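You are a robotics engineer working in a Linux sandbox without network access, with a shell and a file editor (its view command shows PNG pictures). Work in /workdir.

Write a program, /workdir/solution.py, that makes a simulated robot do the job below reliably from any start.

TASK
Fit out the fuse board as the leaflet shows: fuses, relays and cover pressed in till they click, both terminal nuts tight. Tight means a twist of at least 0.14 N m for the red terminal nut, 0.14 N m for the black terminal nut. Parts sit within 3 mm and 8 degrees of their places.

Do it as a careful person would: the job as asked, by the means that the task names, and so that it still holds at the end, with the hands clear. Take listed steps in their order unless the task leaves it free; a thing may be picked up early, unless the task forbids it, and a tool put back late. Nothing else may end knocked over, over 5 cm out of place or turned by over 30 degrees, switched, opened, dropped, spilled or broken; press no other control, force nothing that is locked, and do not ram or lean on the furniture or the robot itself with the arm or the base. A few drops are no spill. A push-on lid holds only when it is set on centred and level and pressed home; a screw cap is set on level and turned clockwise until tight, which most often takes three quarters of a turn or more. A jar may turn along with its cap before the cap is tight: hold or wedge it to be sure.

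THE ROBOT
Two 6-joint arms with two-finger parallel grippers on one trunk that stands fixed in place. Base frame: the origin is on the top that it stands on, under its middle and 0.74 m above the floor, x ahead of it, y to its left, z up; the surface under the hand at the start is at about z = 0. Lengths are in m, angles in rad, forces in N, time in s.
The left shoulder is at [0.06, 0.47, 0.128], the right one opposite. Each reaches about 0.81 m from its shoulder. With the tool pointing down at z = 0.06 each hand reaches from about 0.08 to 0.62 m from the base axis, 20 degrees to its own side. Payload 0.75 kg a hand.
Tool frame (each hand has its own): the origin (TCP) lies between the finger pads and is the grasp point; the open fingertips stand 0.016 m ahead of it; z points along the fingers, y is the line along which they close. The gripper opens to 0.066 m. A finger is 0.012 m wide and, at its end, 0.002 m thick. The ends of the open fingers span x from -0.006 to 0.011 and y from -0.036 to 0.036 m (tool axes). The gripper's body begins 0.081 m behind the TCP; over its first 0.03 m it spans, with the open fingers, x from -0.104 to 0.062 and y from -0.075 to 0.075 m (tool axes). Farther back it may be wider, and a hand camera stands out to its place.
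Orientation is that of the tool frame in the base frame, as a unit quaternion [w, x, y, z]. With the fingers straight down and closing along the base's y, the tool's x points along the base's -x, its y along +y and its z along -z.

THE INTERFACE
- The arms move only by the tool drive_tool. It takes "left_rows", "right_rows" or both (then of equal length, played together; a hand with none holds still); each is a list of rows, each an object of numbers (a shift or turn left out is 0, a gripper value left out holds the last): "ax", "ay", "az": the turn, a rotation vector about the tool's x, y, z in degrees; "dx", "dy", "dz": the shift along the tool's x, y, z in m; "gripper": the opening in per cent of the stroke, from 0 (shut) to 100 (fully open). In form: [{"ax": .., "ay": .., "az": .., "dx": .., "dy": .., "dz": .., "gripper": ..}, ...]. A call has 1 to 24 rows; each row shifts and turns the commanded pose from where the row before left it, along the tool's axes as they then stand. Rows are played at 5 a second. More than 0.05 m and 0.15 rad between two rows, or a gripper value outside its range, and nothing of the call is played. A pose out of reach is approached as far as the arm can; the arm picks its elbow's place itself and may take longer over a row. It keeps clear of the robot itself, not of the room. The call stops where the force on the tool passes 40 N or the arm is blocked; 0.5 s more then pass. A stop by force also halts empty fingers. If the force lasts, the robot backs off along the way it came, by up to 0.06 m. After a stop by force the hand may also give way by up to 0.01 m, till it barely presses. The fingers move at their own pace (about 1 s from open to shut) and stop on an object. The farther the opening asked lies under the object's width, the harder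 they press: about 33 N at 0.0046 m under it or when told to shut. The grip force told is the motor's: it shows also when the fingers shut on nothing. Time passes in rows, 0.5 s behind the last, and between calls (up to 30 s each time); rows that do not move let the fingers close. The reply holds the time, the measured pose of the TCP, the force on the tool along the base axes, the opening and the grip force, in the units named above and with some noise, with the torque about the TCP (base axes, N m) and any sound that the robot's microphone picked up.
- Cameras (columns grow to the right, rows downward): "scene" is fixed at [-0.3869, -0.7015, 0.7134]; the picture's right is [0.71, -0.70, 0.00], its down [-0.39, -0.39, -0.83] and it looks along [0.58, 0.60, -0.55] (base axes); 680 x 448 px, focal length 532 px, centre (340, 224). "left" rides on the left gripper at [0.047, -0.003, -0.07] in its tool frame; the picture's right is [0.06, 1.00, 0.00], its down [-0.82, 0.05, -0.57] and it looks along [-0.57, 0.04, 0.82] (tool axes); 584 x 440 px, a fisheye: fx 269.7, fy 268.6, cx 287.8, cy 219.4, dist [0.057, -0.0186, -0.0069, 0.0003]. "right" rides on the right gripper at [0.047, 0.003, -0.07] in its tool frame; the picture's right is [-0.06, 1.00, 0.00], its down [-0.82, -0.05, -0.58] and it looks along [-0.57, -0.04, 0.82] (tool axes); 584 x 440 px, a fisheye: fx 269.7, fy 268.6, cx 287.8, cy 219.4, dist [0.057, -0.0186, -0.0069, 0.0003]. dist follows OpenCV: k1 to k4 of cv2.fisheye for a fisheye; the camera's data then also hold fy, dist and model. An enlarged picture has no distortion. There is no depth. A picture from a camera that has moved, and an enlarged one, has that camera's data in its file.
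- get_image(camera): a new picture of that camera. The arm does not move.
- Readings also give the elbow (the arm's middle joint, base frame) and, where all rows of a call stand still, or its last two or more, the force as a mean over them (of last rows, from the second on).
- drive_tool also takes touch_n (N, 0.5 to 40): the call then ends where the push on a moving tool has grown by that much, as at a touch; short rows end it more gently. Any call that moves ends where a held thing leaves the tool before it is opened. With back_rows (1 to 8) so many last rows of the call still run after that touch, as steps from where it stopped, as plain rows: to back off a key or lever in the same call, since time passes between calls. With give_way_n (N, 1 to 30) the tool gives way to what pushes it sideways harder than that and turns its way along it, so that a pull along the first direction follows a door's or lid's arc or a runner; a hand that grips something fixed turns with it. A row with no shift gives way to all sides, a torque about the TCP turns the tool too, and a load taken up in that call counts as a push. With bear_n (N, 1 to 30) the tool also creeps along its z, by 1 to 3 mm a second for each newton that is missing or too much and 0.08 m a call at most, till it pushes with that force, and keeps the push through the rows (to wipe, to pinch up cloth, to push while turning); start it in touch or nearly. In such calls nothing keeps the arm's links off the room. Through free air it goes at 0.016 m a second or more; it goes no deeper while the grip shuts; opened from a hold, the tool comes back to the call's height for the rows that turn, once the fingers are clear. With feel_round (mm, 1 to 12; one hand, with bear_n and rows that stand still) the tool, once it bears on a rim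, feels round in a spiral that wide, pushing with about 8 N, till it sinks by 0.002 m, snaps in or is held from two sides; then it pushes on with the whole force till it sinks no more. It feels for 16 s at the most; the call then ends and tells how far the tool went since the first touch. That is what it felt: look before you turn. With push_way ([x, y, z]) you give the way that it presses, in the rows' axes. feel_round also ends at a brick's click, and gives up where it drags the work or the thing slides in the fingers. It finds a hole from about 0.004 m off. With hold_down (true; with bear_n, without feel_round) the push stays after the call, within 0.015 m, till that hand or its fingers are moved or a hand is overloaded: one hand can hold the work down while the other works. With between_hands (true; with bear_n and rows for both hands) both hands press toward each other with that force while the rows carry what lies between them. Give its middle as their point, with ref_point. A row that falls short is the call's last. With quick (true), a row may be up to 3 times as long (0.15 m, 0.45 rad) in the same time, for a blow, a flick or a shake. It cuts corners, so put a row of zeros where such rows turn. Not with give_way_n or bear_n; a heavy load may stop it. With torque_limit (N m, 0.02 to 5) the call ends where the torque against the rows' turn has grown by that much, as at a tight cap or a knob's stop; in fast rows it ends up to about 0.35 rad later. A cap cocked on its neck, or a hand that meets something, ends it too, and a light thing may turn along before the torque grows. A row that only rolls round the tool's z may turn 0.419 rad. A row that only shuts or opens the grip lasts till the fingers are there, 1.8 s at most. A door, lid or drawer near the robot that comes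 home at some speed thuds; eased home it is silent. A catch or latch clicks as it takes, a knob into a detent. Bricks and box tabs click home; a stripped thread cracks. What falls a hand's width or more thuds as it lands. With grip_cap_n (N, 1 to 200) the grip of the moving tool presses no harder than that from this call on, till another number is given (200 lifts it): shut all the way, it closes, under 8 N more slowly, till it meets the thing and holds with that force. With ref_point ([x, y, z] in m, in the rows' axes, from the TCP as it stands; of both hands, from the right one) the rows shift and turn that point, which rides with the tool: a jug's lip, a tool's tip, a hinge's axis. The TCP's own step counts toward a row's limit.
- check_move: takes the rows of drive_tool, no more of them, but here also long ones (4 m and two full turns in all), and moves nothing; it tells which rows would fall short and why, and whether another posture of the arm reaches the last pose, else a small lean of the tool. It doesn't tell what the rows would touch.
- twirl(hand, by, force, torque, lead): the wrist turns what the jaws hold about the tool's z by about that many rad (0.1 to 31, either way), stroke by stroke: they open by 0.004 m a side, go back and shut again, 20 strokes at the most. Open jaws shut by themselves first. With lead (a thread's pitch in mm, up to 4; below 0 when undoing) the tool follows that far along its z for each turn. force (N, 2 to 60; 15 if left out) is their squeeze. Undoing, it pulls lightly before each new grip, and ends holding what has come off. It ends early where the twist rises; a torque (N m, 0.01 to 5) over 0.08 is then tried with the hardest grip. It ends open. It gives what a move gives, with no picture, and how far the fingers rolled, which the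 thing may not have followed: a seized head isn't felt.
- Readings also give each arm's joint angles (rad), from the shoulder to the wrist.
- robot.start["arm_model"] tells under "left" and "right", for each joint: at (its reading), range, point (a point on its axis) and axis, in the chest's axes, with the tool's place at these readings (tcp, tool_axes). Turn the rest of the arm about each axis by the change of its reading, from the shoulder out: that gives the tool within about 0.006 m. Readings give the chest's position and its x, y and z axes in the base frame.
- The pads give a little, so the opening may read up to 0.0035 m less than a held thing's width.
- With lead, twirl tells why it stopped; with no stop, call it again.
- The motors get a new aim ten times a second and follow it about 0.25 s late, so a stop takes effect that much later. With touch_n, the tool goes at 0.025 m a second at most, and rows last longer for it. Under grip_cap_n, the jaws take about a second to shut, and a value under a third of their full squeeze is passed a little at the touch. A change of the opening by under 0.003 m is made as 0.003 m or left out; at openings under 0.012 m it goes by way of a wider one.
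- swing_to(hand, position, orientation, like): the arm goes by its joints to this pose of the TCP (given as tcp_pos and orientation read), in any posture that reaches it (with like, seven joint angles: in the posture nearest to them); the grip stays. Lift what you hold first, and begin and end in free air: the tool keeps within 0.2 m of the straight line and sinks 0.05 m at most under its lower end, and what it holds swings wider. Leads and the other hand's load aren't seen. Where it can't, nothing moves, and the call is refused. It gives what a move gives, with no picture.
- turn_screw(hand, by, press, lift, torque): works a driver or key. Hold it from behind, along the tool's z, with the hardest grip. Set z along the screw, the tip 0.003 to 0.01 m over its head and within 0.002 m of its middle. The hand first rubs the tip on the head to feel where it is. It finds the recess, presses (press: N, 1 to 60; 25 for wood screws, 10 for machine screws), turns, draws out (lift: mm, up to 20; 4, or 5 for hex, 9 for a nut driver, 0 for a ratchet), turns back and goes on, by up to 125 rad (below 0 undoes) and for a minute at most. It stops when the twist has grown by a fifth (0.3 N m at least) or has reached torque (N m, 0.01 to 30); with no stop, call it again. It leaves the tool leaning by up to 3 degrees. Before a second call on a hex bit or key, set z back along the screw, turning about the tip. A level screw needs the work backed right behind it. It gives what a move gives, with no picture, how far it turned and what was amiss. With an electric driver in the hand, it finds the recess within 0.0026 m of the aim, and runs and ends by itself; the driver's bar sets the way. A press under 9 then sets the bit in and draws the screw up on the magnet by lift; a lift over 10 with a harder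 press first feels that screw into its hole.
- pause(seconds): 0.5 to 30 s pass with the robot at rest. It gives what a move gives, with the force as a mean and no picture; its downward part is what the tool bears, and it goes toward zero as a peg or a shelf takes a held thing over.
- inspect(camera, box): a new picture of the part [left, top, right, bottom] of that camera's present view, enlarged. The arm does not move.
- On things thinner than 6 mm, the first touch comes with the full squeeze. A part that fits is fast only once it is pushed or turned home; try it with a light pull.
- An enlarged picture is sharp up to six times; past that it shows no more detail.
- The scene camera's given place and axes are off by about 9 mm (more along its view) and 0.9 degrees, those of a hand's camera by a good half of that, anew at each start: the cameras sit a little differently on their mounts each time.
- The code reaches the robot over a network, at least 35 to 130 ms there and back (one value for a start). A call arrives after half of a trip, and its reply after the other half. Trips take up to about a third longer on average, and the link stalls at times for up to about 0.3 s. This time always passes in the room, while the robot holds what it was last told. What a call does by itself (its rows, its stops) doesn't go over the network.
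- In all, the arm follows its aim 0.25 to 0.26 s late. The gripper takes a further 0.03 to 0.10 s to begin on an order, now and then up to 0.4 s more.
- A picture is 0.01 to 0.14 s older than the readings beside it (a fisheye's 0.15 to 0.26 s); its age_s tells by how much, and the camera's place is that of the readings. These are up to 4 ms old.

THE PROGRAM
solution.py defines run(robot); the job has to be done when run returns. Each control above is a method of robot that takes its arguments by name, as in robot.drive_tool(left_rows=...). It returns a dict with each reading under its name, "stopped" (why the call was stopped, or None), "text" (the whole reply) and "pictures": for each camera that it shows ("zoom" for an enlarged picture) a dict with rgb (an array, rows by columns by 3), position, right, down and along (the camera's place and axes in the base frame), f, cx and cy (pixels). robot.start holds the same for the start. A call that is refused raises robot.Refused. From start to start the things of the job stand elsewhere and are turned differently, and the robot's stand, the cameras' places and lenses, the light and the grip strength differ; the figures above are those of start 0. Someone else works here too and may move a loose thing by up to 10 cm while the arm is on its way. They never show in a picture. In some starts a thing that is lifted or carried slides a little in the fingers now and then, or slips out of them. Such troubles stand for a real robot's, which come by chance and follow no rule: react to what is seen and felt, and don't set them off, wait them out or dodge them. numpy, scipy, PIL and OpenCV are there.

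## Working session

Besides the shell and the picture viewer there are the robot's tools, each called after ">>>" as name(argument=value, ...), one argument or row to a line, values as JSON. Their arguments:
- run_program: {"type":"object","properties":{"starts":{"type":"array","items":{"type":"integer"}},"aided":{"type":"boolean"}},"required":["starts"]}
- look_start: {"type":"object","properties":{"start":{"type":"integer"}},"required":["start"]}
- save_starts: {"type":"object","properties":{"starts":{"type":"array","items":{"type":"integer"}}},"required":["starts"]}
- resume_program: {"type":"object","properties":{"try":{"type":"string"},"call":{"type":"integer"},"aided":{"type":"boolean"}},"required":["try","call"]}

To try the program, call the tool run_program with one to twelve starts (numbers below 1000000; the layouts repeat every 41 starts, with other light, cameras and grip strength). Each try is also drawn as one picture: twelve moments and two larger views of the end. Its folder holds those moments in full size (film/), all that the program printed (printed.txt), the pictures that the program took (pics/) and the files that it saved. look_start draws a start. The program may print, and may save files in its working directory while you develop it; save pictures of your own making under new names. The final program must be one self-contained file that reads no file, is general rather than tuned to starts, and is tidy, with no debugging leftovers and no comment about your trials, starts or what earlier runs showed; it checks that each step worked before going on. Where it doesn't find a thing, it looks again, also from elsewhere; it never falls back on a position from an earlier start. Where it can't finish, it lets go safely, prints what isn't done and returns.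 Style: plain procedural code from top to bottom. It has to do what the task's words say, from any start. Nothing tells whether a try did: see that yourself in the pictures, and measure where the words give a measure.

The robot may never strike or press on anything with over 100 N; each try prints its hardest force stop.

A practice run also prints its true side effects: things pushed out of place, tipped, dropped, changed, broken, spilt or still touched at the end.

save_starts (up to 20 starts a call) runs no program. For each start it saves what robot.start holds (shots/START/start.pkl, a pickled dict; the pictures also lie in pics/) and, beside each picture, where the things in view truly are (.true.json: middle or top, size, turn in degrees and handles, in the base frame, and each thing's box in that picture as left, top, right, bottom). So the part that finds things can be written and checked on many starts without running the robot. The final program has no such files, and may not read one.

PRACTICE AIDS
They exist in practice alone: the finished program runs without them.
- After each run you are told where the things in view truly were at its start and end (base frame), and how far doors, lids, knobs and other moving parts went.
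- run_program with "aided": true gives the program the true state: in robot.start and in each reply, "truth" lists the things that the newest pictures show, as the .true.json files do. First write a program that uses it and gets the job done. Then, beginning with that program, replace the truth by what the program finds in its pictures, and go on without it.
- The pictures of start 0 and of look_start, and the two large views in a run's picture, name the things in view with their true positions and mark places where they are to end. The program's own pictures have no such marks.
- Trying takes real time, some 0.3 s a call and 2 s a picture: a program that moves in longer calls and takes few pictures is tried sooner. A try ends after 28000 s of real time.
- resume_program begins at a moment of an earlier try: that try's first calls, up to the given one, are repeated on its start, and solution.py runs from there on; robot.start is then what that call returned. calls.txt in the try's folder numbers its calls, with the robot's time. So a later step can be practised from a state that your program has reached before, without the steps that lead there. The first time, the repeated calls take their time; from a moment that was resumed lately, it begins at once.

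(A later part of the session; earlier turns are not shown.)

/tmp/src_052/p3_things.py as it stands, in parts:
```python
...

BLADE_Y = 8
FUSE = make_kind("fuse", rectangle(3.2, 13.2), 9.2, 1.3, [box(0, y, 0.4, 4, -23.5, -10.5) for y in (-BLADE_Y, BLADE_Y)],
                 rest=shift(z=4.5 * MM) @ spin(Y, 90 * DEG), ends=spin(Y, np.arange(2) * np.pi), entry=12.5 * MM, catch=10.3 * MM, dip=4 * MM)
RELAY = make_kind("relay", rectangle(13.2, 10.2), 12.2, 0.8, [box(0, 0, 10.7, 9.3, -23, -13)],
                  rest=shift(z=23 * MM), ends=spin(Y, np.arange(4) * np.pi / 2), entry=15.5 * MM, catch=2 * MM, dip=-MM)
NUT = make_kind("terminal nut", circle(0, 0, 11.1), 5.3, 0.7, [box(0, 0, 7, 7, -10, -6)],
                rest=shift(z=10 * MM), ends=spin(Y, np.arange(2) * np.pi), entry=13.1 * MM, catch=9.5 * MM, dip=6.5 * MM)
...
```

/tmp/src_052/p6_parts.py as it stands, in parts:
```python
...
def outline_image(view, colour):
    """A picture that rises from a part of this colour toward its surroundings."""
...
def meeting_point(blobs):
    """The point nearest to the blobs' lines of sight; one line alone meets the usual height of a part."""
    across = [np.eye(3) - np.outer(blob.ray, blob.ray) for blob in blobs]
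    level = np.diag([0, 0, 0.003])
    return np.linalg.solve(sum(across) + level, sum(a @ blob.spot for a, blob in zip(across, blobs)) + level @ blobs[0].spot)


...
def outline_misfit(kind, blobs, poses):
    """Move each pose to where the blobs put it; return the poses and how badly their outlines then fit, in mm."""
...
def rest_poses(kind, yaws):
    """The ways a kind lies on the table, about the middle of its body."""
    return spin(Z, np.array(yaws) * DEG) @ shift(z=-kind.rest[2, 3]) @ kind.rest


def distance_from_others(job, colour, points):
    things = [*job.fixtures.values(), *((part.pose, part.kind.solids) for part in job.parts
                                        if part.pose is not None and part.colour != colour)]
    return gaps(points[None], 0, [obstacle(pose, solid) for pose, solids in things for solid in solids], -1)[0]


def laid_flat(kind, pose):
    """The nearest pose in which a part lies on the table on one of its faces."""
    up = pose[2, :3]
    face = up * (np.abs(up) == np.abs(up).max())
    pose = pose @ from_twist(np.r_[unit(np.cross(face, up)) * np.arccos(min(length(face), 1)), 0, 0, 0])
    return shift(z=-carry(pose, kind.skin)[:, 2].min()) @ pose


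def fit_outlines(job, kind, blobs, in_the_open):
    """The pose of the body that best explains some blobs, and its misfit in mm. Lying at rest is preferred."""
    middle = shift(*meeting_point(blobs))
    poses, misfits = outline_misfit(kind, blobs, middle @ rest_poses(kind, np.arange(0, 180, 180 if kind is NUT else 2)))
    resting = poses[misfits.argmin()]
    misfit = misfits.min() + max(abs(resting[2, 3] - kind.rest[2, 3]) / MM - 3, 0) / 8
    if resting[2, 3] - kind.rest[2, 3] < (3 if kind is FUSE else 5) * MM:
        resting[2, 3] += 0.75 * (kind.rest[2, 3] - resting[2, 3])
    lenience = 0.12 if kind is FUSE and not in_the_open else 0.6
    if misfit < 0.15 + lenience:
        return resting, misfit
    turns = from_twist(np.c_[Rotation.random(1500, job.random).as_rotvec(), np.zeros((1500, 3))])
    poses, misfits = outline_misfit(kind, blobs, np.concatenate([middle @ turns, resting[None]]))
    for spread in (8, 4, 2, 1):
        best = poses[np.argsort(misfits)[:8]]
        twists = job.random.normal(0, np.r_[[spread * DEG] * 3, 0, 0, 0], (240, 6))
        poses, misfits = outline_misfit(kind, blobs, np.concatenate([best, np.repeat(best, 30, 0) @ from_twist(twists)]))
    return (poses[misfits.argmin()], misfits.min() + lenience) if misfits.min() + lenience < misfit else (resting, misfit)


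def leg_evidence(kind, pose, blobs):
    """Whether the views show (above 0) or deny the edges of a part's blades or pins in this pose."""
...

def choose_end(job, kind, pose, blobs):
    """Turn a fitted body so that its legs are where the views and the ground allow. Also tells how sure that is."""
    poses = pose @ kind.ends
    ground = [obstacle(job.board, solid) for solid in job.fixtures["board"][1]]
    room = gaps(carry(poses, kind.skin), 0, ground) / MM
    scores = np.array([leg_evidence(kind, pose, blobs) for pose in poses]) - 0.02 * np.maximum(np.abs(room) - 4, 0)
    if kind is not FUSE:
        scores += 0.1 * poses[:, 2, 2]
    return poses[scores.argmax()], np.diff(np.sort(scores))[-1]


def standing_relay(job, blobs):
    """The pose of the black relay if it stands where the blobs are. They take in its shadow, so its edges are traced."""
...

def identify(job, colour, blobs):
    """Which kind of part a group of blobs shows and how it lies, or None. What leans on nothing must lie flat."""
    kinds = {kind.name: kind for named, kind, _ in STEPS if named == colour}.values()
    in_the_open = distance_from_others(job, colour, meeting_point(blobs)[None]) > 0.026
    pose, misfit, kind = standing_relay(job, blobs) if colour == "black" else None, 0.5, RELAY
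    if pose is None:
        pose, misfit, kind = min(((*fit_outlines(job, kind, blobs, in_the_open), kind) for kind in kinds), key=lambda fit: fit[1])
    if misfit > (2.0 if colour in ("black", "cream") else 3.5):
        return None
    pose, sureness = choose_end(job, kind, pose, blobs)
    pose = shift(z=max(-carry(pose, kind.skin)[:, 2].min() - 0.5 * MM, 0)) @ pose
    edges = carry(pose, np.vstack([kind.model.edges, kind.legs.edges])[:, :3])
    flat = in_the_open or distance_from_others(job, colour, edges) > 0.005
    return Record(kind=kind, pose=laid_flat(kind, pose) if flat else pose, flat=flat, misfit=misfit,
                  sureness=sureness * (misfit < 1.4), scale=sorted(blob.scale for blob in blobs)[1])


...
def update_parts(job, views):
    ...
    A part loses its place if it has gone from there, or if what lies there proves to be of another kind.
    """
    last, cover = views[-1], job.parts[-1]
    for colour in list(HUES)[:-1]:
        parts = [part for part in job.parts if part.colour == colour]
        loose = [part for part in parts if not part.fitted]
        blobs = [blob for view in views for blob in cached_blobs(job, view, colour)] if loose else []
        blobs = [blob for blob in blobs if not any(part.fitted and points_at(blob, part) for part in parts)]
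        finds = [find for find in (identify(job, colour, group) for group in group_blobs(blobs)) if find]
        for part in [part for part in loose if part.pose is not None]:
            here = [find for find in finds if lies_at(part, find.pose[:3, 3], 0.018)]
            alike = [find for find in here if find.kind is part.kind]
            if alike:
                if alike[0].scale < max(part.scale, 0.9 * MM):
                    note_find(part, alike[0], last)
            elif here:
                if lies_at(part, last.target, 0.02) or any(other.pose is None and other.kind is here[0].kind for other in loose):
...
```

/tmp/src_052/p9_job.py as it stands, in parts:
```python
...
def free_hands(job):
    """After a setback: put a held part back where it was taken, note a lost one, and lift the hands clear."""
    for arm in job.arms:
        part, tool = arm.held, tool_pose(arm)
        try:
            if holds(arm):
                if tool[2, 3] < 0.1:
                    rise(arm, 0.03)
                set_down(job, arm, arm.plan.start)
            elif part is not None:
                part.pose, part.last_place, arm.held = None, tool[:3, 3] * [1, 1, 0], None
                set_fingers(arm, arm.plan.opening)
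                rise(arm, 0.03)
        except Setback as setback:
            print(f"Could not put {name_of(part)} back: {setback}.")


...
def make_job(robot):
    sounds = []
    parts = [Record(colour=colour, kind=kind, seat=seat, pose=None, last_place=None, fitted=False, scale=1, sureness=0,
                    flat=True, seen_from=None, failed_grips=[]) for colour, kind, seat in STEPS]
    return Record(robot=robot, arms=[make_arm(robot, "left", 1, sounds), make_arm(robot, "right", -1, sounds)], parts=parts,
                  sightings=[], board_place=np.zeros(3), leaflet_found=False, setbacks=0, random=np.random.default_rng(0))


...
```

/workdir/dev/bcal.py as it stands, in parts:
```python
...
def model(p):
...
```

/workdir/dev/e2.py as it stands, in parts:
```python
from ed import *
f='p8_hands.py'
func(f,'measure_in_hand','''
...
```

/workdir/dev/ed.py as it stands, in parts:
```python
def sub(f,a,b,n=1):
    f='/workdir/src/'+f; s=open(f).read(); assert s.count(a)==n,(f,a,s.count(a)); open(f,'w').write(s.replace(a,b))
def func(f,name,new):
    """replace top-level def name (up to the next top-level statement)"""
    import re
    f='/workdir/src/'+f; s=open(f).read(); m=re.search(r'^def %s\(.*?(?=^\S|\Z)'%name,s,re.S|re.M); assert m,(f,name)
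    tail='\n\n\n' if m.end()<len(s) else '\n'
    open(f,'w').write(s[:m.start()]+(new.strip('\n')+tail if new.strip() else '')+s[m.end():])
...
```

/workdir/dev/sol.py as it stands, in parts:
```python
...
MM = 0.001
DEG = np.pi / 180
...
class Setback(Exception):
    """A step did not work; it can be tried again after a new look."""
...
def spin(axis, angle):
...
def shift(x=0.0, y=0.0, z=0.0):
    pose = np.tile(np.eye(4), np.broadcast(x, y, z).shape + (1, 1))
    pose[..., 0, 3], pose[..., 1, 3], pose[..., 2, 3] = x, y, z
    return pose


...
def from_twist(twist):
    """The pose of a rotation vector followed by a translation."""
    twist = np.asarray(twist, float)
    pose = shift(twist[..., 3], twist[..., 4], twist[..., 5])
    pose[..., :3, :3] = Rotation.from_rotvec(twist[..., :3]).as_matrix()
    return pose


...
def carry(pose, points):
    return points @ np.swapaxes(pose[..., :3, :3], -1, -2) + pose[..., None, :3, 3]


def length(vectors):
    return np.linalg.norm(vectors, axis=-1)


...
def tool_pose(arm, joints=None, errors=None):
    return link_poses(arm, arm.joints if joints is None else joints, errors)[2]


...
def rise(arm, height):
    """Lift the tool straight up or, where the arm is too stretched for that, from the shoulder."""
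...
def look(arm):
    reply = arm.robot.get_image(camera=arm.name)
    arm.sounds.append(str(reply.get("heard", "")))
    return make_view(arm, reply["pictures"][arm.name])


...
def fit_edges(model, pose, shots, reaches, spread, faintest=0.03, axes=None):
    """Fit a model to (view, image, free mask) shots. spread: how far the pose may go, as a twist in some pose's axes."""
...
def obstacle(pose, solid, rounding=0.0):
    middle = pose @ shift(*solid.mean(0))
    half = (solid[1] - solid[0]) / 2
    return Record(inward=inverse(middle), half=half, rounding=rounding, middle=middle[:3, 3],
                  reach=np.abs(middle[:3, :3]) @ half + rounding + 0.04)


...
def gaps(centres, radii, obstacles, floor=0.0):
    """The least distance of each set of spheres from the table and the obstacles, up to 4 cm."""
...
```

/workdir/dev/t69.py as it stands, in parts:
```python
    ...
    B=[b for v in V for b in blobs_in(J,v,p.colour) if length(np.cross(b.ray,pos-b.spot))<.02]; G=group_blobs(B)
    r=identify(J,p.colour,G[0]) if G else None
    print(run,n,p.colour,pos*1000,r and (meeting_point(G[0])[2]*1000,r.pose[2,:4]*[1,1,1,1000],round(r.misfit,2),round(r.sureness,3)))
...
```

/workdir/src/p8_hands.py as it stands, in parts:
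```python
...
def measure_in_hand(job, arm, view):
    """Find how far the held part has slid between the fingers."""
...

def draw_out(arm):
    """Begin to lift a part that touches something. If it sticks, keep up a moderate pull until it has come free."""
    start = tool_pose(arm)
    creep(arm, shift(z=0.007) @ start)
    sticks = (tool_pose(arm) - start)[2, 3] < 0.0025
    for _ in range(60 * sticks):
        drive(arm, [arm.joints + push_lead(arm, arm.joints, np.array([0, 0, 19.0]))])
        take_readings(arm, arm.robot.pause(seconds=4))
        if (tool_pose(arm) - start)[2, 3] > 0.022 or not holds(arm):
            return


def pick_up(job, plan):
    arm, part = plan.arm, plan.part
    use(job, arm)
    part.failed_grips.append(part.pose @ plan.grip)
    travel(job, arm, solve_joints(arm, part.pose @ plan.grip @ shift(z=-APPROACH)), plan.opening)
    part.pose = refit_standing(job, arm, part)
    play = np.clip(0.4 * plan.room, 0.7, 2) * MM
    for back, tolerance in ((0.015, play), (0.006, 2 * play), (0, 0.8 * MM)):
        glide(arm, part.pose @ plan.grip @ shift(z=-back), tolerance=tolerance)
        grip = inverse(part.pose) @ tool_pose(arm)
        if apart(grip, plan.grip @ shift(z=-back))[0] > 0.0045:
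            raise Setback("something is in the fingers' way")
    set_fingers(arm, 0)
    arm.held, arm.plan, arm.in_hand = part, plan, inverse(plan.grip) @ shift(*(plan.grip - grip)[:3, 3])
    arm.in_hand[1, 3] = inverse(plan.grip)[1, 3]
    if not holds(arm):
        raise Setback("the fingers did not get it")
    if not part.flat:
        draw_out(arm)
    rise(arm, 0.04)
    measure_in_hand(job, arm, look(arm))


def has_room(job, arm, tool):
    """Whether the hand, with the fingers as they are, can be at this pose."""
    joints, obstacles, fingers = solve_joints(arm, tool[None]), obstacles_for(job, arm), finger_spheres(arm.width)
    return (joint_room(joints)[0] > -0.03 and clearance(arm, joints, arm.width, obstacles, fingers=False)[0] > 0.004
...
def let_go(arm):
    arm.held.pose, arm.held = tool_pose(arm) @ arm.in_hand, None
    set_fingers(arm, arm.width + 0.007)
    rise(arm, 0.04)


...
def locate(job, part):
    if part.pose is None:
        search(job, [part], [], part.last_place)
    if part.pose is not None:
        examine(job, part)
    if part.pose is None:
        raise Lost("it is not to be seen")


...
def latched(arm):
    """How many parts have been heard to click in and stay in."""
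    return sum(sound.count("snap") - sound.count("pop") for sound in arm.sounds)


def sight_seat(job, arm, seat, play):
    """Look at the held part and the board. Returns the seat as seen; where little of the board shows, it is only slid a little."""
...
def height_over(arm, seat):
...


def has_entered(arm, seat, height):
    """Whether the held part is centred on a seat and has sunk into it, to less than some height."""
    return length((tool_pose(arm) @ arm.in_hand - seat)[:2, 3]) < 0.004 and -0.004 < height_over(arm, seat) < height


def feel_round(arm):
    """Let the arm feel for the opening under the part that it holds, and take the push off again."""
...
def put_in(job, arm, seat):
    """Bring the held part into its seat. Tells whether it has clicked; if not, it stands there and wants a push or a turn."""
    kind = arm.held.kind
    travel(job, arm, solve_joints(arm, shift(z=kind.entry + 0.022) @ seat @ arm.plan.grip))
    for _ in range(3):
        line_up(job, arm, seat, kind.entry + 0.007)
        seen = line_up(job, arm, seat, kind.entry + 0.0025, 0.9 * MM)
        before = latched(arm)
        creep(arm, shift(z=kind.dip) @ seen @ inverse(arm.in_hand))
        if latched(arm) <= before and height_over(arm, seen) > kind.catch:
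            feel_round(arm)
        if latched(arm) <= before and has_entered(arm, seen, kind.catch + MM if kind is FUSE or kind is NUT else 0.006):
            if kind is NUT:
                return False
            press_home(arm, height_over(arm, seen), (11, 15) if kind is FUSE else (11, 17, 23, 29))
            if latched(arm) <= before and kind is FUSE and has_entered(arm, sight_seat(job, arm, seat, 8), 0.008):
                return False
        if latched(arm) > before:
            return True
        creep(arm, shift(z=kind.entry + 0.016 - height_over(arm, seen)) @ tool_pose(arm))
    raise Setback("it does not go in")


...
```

View /workdir/view/a.png

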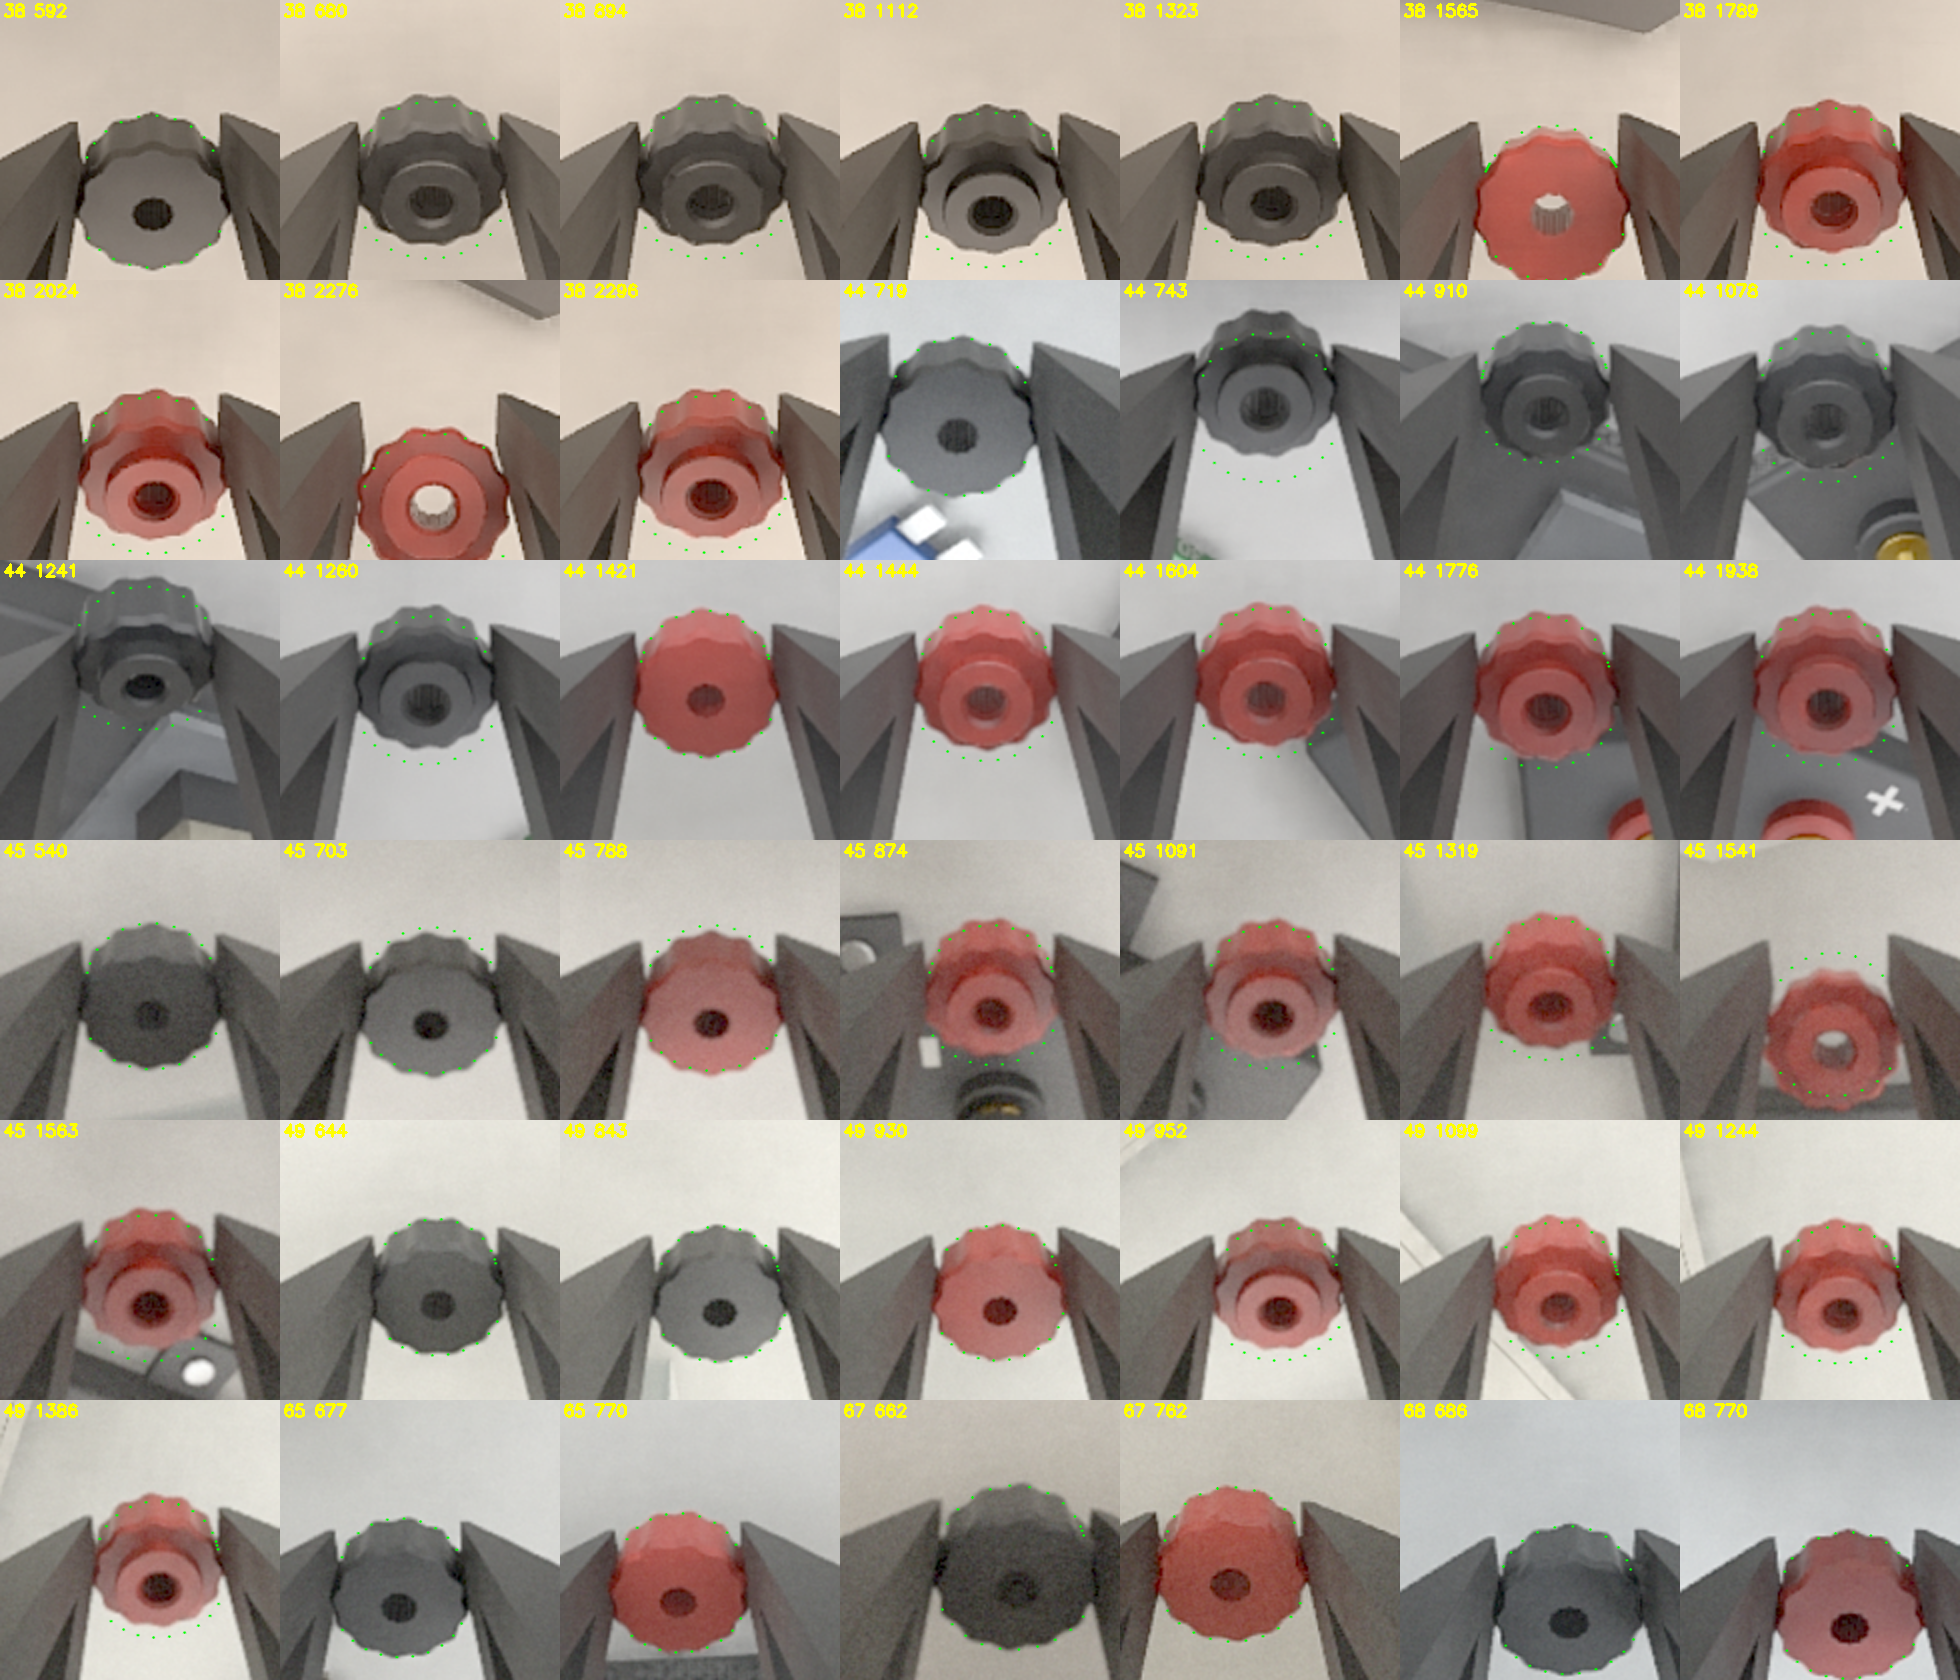

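```bash
cd /workdir/dev; cat > e1.py <<'E'
from ed import *
func('p6_parts.py','fit_outlines','''
def fit_outlines(job, part, blobs, in_the_open):
    """The pose of the body that best explains some blobs, and its misfit in mm.

    Lying at rest is preferred, the less so if the part has slipped or may lean on something.
    """
    kind, middle = part.kind, shift(*meeting_point(blobs))
    poses, misfits = outline_misfit(kind, blobs, middle @ rest_poses(kind, np.arange(0, 180, 180 if kind is NUT else 2)))
    resting = poses[misfits.argmin()]
    misfit = misfits.min() + max(abs(resting[2, 3] - kind.rest[2, 3]) / MM - 3, 0) / 8
    if resting[2, 3] - kind.rest[2, 3] < (3 if kind is FUSE else 5) * MM:
        resting[2, 3] += 0.75 * (kind.rest[2, 3] - resting[2, 3])
    lenience = 0.12 if (not in_the_open if kind is FUSE else part.slipped_at is not None) else 0.6
    if misfit < 0.15 + lenience:
        return resting, misfit
    turns = from_twist(np.c_[Rotation.random(1500, job.random).as_rotvec(), np.zeros((1500, 3))])
    poses, misfits = outline_misfit(kind, blobs, np.concatenate([middle @ turns, resting[None]]))
    for spread in (8, 4, 2, 1):
        best = poses[np.argsort(misfits)[:8]]
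        twists = job.random.normal(0, np.r_[[spread * DEG] * 3, 0, 0, 0], (240, 6))
        poses, misfits = outline_misfit(kind, blobs, np.concatenate([best, np.repeat(best, 30, 0) @ from_twist(twists)]))
    return (poses[misfits.argmin()], misfits.min() + lenience) if misfits.min() + lenience < misfit else (resting, misfit)
''')
func('p6_parts.py','choose_end','''
def choose_end(job, part, pose, blobs):
    """Turn a fitted body so that its legs are where they are expected and where the views and the ground allow.

    Also tells how sure that is.
    """
    poses = pose @ part.kind.ends
    ground = [obstacle(job.board, solid) for solid in job.fixtures["board"][1]]
    room = gaps(carry(poses, part.kind.skin), 0, ground) / MM
    scores = np.array([leg_evidence(part.kind, pose, blobs) for pose in poses]) - 0.02 * np.maximum(np.abs(room) - 4, 0)
    scores += 0.1 * poses[:, :3, 2] @ part.expected_up
    return poses[scores.argmax()], np.diff(np.sort(scores))[-1]
''')
func('p6_parts.py','identify','''
def identify(job, loose, blobs):
    """Which kind among some loose parts of one colour the blobs show and how it lies, or None. What leans on nothing must lie flat."""
    colour, by_kind = loose[0].colour, {part.kind.name: part for part in loose}
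    in_the_open = distance_from_others(job, colour, meeting_point(blobs)[None]) > 0.026
    part, misfit = by_kind.get(RELAY.name), 0.5
    pose = standing_relay(job, blobs) if part and colour == "black" else None
    if pose is None:
        pose, misfit, part = min(((*fit_outlines(job, part, blobs, in_the_open), part) for part in by_kind.values()), key=lambda fit: fit[1])
    if misfit > (2.0 if colour in ("black", "cream") else 3.5):
        return None
    kind, (pose, sureness) = part.kind, choose_end(job, part, pose, blobs)
    pose = shift(z=max(-carry(pose, kind.skin)[:, 2].min() - 0.5 * MM, 0)) @ pose
    edges = carry(pose, np.vstack([kind.model.edges, kind.legs.edges])[:, :3])
    flat = in_the_open or distance_from_others(job, colour, edges) > 0.005
    return Record(kind=kind, pose=laid_flat(kind, pose) if flat else pose, flat=flat, misfit=misfit,
                  sureness=sureness * (misfit < 1.4), scale=sorted(blob.scale for blob in blobs)[1])
''')
sub('p6_parts.py','identify(job, colour, group)','identify(job, loose, group)')
sub('p8_hands.py','''def draw_out(arm):''','''def is_upside_down(arm, view):
    """Whether the body of a nut that is held from above lies a collar's height below the mouth of its hole."""
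    shot, pose = (view, outline_image(view, arm.held.colour), view.free), tool_pose(arm, view.joints) @ arm.in_hand
    level, sunk = (fit_edges(NUT.model, pose @ shift(z=-depth), [shot], [3, 2, 1.5], np.r_[[1e-4] * 3, 2e-4, 2e-4, 0.001], 0.05).matched
                   for depth in (0, COLLAR_HEIGHT))
    return arm.in_hand[2, 2] < -0.98 and sunk >= max(0.7 * level, 6)


def draw_out(arm):''')
sub('p8_hands.py','''    rise(arm, 0.04)
    measure_in_hand(job, arm, look(arm))
''','''    rise(arm, 0.04)
    view = look(arm)
    measure_in_hand(job, arm, view)
    if part.kind is NUT and part.slipped_at is not None and is_upside_down(arm, view):
        arm.in_hand = arm.in_hand @ shift(z=-COLLAR_HEIGHT) @ spin(Y, np.pi)
        raise Setback("it is upside down")
''')
sub('p8_hands.py','''    arm.held.pose, arm.held = tool_pose(arm) @ arm.in_hand, None
''','''    part, arm.held = arm.held, None
    part.pose = tool_pose(arm) @ arm.in_hand
    if part.kind is NUT:
        part.expected_up = part.pose[:3, 2]
''')
sub('p8_hands.py','''        if latched(arm) <= before and height_over(arm, seen) > kind.catch:
            feel_round(arm)
''','''        if latched(arm) <= before and height_over(arm, seen) > kind.catch:
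            feel_round(arm)
            if kind is NUT:
                seen = sight_seat(job, arm, seat, 3)
''')
sub('p8_hands.py','''    return length((tool_pose(arm) @ arm.in_hand - seat)[:2, 3]) < 0.004 and -0.004 < height_over(arm, seat) < height
''','''    return length((tool_pose(arm) @ arm.in_hand - seat)[:2, 3]) < 0.004 and -0.004 < height_over(arm, seat) < height
''')
sub('p3_things.py','BLADE_Y = 8\n','BLADE_Y, COLLAR_HEIGHT = 8, 4 * MM\n')
sub('p9_job.py','''                part.pose, part.last_place, arm.held = None, tool[:3, 3] * [1, 1, 0], None
''','''                part.pose, part.last_place, arm.held = None, tool[:3, 3] * [1, 1, 0], None
                part.expected_up = np.array([0, 0, part.kind is NUT])
''')
sub('p9_job.py','flat=True, seen_from=None, failed_grips=[]) for colour','flat=True, seen_from=None, failed_grips=[], expected_up=np.array([0, 0, kind is not FUSE]))\n             for colour')
E
python3 e1.py; sed -i 's/last_place/slipped_at/g' ../src/*.py; python3 build.py lib; grep -n slipped_at ../src/*; cat >> t22.py <<'E'
_ck=ck
def ck(run,n):
    J=_ck(run,n)
    if not hasattr(J,'setbacks'): J.setbacks=0
    for p in J.parts:
        if not hasattr(p,'slipped_at'):
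            p.slipped_at=p.last_place; p.expected_up=np.array([0,0,p.kind is NUT or (p.kind is RELAY and p.slipped_at is None)])
    return J
E
sed -i 's/identify(J,p.colour,G\[0\])/identify(J,[q for q in J.parts if q.colour==p.colour and not q.fitted],G[0])/' t69.py; python3 t69.py 8 9
```

```text
../src/p6_parts.py:65:             "clear": BOARD_SOLIDS[:2] if job.parts[-1].slipped_at is None else []}
../src/p6_parts.py:192:    lenience = 0.12 if (not in_the_open if kind is FUSE else part.slipped_at is not None) else 0.6
../src/p6_parts.py:324:    slipped = cover.slipped_at is not None
../src/p8_hands.py:99:    if part.kind is NUT and part.slipped_at is not None and is_upside_down(arm, view):
../src/p8_hands.py:136:        search(job, [part], [], part.slipped_at)
../src/p9_job.py:57:                part.pose, part.slipped_at, arm.held = None, tool[:3, 3] * [1, 1, 0], None
../src/p9_job.py:84:    parts = [Record(colour=colour, kind=kind, seat=seat, pose=None, slipped_at=None, fitted=False, scale=1, sureness=0,
041_start38 262 cream [129.15 -11.54  11.  ] (np.float64(10.252428842044358), array([-0., -1., -0., 11.]), np.float64(0.53), np.float64(0.079))
041_start38 544 black [400.25 -58.4   23.  ] None
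041_start39 237 cream [ 383.2  -110.31   44.15] (np.float64(43.39740197164321), array([-0.04, -0.74, -0.67, 44.24]), np.float64(1.29), np.float64(0.008))
041_start39 516 black [474.16 109.37  13.  ] (np.float64(12.31048709893853), array([-0.,  0., -1., 13.]), np.float64(0.57), np.float64(0.106))
041_start42 239 cream [463.62 183.88  11.  ] (np.float64(12.105449405780503), array([-0.,  1.,  0., 11.]), np.float64(0.39), np.float64(0.07))
041_start44 596 cream [228.35 -86.22  11.  ] (np.float64(13.815229899839016), array([-0., -1., -0., 11.]), np.float64(0.49), np.float64(0.076))
041_start44 653 black [492.55 372.88  11.  ] (np.float64(11.151360072060948), array([-0.,  1.,  0., 11.]), np.float64(0.9), np.float64(0.1))
041_start45 413 cream [280.34 -93.53  54.28] (np.float64(55.21538931369509), array([-0.04, -1.  , -0.04, 54.51]), np.float64(0.91), np.float64(0.027))
041_start49 275 cream [ 381.8  -139.64   52.3 ] (np.float64(50.78457676324636), array([ 0.5 ,  0.66, -0.56, 52.15]), np.float64(1.24), np.float64(0.085))
041_start49 445 black [ 245.12 -194.01   14.  ] (np.float64(11.963436884642201), array([-0., -0., -1., 13.]), np.float64(0.53), np.float64(0.071))
041_start51 232 cream [213.12  37.25  14.  ] (np.float64(14.577809688330293), array([ 1., -0.,  0., 14.]), np.float64(0.59), np.float64(0.113))
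041_start51 332 black [444.71 537.65  14.  ] (np.float64(11.116664940565192), array([-0., -0., -1., 13.]), np.float64(0.63), np.float64(0.083))
041_start54 336 black [ 519.96 -163.37   23.  ] (np.float64(14.561457026062245), array([ 0.,  0.,  1., 23.]), np.float64(0.6), np.float64(0.104))
```

View /workdir/view/a.png

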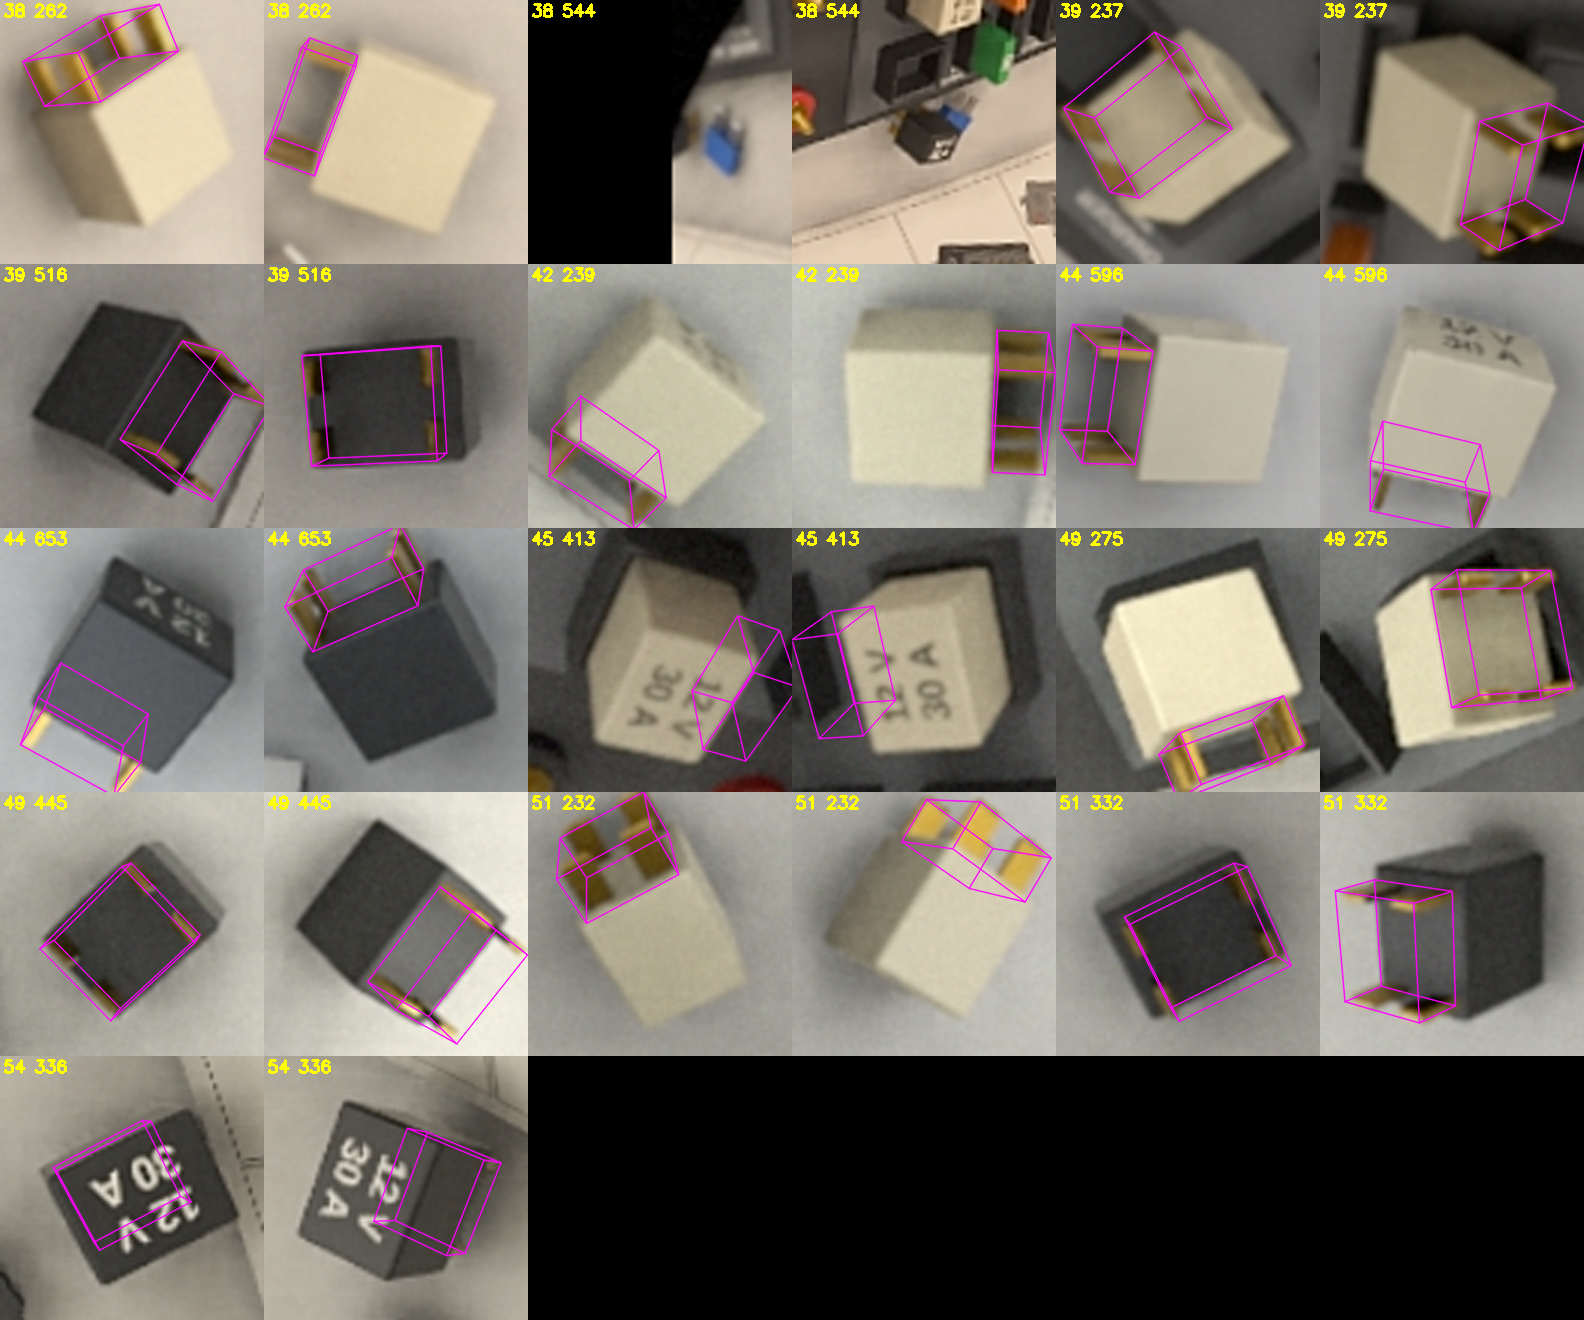

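```bash
cd /workdir; ls; wc -l src/*; diff -r src /tmp/src_052 | head -200
```

```text
dev
pics
runs
shots
solution.py
src
start0
view
   315 src/p1_arms.py
   247 src/p2_edges.py
    74 src/p3_things.py
   139 src/p4_space.py
   220 src/p5_survey.py
   383 src/p6_parts.py
   179 src/p7_plan.py
   322 src/p8_hands.py
   103 src/p9_job.py
  1982 total
diff -r src/p3_things.py /tmp/src_052/p3_things.py
57c57
< BLADE_Y, COLLAR_HEIGHT = 8, 4 * MM
---
> BLADE_Y = 8
diff -r src/p6_parts.py /tmp/src_052/p6_parts.py
65c65
<              "clear": BOARD_SOLIDS[:2] if job.parts[-1].slipped_at is None else []}
---
>              "clear": BOARD_SOLIDS[:2] if job.parts[-1].last_place is None else []}
181,186c181,183
< def fit_outlines(job, part, blobs, in_the_open):
<     """The pose of the body that best explains some blobs, and its misfit in mm.
< 
<     Lying at rest is preferred, the less so if the part has slipped or may lean on something.
<     """
<     kind, middle = part.kind, shift(*meeting_point(blobs))
---
> def fit_outlines(job, kind, blobs, in_the_open):
>     """The pose of the body that best explains some blobs, and its misfit in mm. Lying at rest is preferred."""
>     middle = shift(*meeting_point(blobs))
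192c189
<     lenience = 0.12 if (not in_the_open if kind is FUSE else part.slipped_at is not None) else 0.6
---
>     lenience = 0.12 if kind is FUSE and not in_the_open else 0.6
222,227c219,221
< def choose_end(job, part, pose, blobs):
<     """Turn a fitted body so that its legs are where they are expected and where the views and the ground allow.
< 
<     Also tells how sure that is.
<     """
<     poses = pose @ part.kind.ends
---
> def choose_end(job, kind, pose, blobs):
>     """Turn a fitted body so that its legs are where the views and the ground allow. Also tells how sure that is."""
>     poses = pose @ kind.ends
229,231c223,226
<     room = gaps(carry(poses, part.kind.skin), 0, ground) / MM
<     scores = np.array([leg_evidence(part.kind, pose, blobs) for pose in poses]) - 0.02 * np.maximum(np.abs(room) - 4, 0)
<     scores += 0.1 * poses[:, :3, 2] @ part.expected_up
---
>     room = gaps(carry(poses, kind.skin), 0, ground) / MM
>     scores = np.array([leg_evidence(kind, pose, blobs) for pose in poses]) - 0.02 * np.maximum(np.abs(room) - 4, 0)
>     if kind is not FUSE:
>         scores += 0.1 * poses[:, 2, 2]
249,251c244,246
< def identify(job, loose, blobs):
<     """Which kind among some loose parts of one colour the blobs show and how it lies, or None. What leans on nothing must lie flat."""
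<     colour, by_kind = loose[0].colour, {part.kind.name: part for part in loose}
---
> def identify(job, colour, blobs):
>     """Which kind of part a group of blobs shows and how it lies, or None. What leans on nothing must lie flat."""
>     kinds = {kind.name: kind for named, kind, _ in STEPS if named == colour}.values()
253,254c248
<     part, misfit = by_kind.get(RELAY.name), 0.5
<     pose = standing_relay(job, blobs) if part and colour == "black" else None
---
>     pose, misfit, kind = standing_relay(job, blobs) if colour == "black" else None, 0.5, RELAY
256c250
<         pose, misfit, part = min(((*fit_outlines(job, part, blobs, in_the_open), part) for part in by_kind.values()), key=lambda fit: fit[1])
---
>         pose, misfit, kind = min(((*fit_outlines(job, kind, blobs, in_the_open), kind) for kind in kinds), key=lambda fit: fit[1])
259c253
<     kind, (pose, sureness) = part.kind, choose_end(job, part, pose, blobs)
---
>     pose, sureness = choose_end(job, kind, pose, blobs)
302c296
<         finds = [find for find in (identify(job, loose, group) for group in group_blobs(blobs)) if find]
---
>         finds = [find for find in (identify(job, colour, group) for group in group_blobs(blobs)) if find]
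324c318
<     slipped = cover.slipped_at is not None
---
>     slipped = cover.last_place is not None
diff -r src/p8_hands.py /tmp/src_052/p8_hands.py
57,64d56
< def is_upside_down(arm, view):
<     """Whether the body of a nut that is held from above lies a collar's height below the mouth of its hole."""
<     shot, pose = (view, outline_image(view, arm.held.colour), view.free), tool_pose(arm, view.joints) @ arm.in_hand
<     level, sunk = (fit_edges(NUT.model, pose @ shift(z=-depth), [shot], [3, 2, 1.5], np.r_[[1e-4] * 3, 2e-4, 2e-4, 0.001], 0.05).matched
<                    for depth in (0, COLLAR_HEIGHT))
<     return arm.in_hand[2, 2] < -0.98 and sunk >= max(0.7 * level, 6)
< 
< 
97,101c89
<     view = look(arm)
<     measure_in_hand(job, arm, view)
<     if part.kind is NUT and part.slipped_at is not None and is_upside_down(arm, view):
<         arm.in_hand = arm.in_hand @ shift(z=-COLLAR_HEIGHT) @ spin(Y, np.pi)
<         raise Setback("it is upside down")
---
>     measure_in_hand(job, arm, look(arm))
112,115c100
<     part, arm.held = arm.held, None
<     part.pose = tool_pose(arm) @ arm.in_hand
<     if part.kind is NUT:
<         part.expected_up = part.pose[:3, 2]
---
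>     arm.held.pose, arm.held = tool_pose(arm) @ arm.in_hand, None
136c121
<         search(job, [part], [], part.slipped_at)
---
>         search(job, [part], [], part.last_place)
178,180c163,164
<     shot, slides = board_shot(job, view), shift(*grid(*[np.array([-2, 0, 2]) * MM] * 2))
<     fit = fit_board(job, view) or max((fit_edges(BOARD, guess, [shot], [4, 3, 2, 2, 1.5], np.r_[[0.004] * 3, 0.003, 0.003, 0.001])
<                                        for guess in job.board @ slides), key=lambda fit: fit.matched)
---
>     fit = fit_board(job, view) or fit_edges(BOARD, job.board, [board_shot(job, view)], [6, 5, 4, 3, 2, 2, 1.5],
>                                             np.r_[[0.004] * 3, 0.003, 0.003, 0.001])
236,237d219
<             if kind is NUT:
<                 seen = sight_seat(job, arm, seat, 3)
diff -r src/p9_job.py /tmp/src_052/p9_job.py
57,58c57
<                 part.pose, part.slipped_at, arm.held = None, tool[:3, 3] * [1, 1, 0], None
<                 part.expected_up = np.array([0, 0, part.kind is NUT])
---
>                 part.pose, part.last_place, arm.held = None, tool[:3, 3] * [1, 1, 0], None
84,86c83,84
<     parts = [Record(colour=colour, kind=kind, seat=seat, pose=None, slipped_at=None, fitted=False, scale=1, sureness=0,
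<                     flat=True, seen_from=None, failed_grips=[], expected_up=np.array([0, 0, kind is not FUSE]))
<              for colour, kind, seat in STEPS]
---
>     parts = [Record(colour=colour, kind=kind, seat=seat, pose=None, last_place=None, fitted=False, scale=1, sureness=0,
>                     flat=True, seen_from=None, failed_grips=[]) for colour, kind, seat in STEPS]
```

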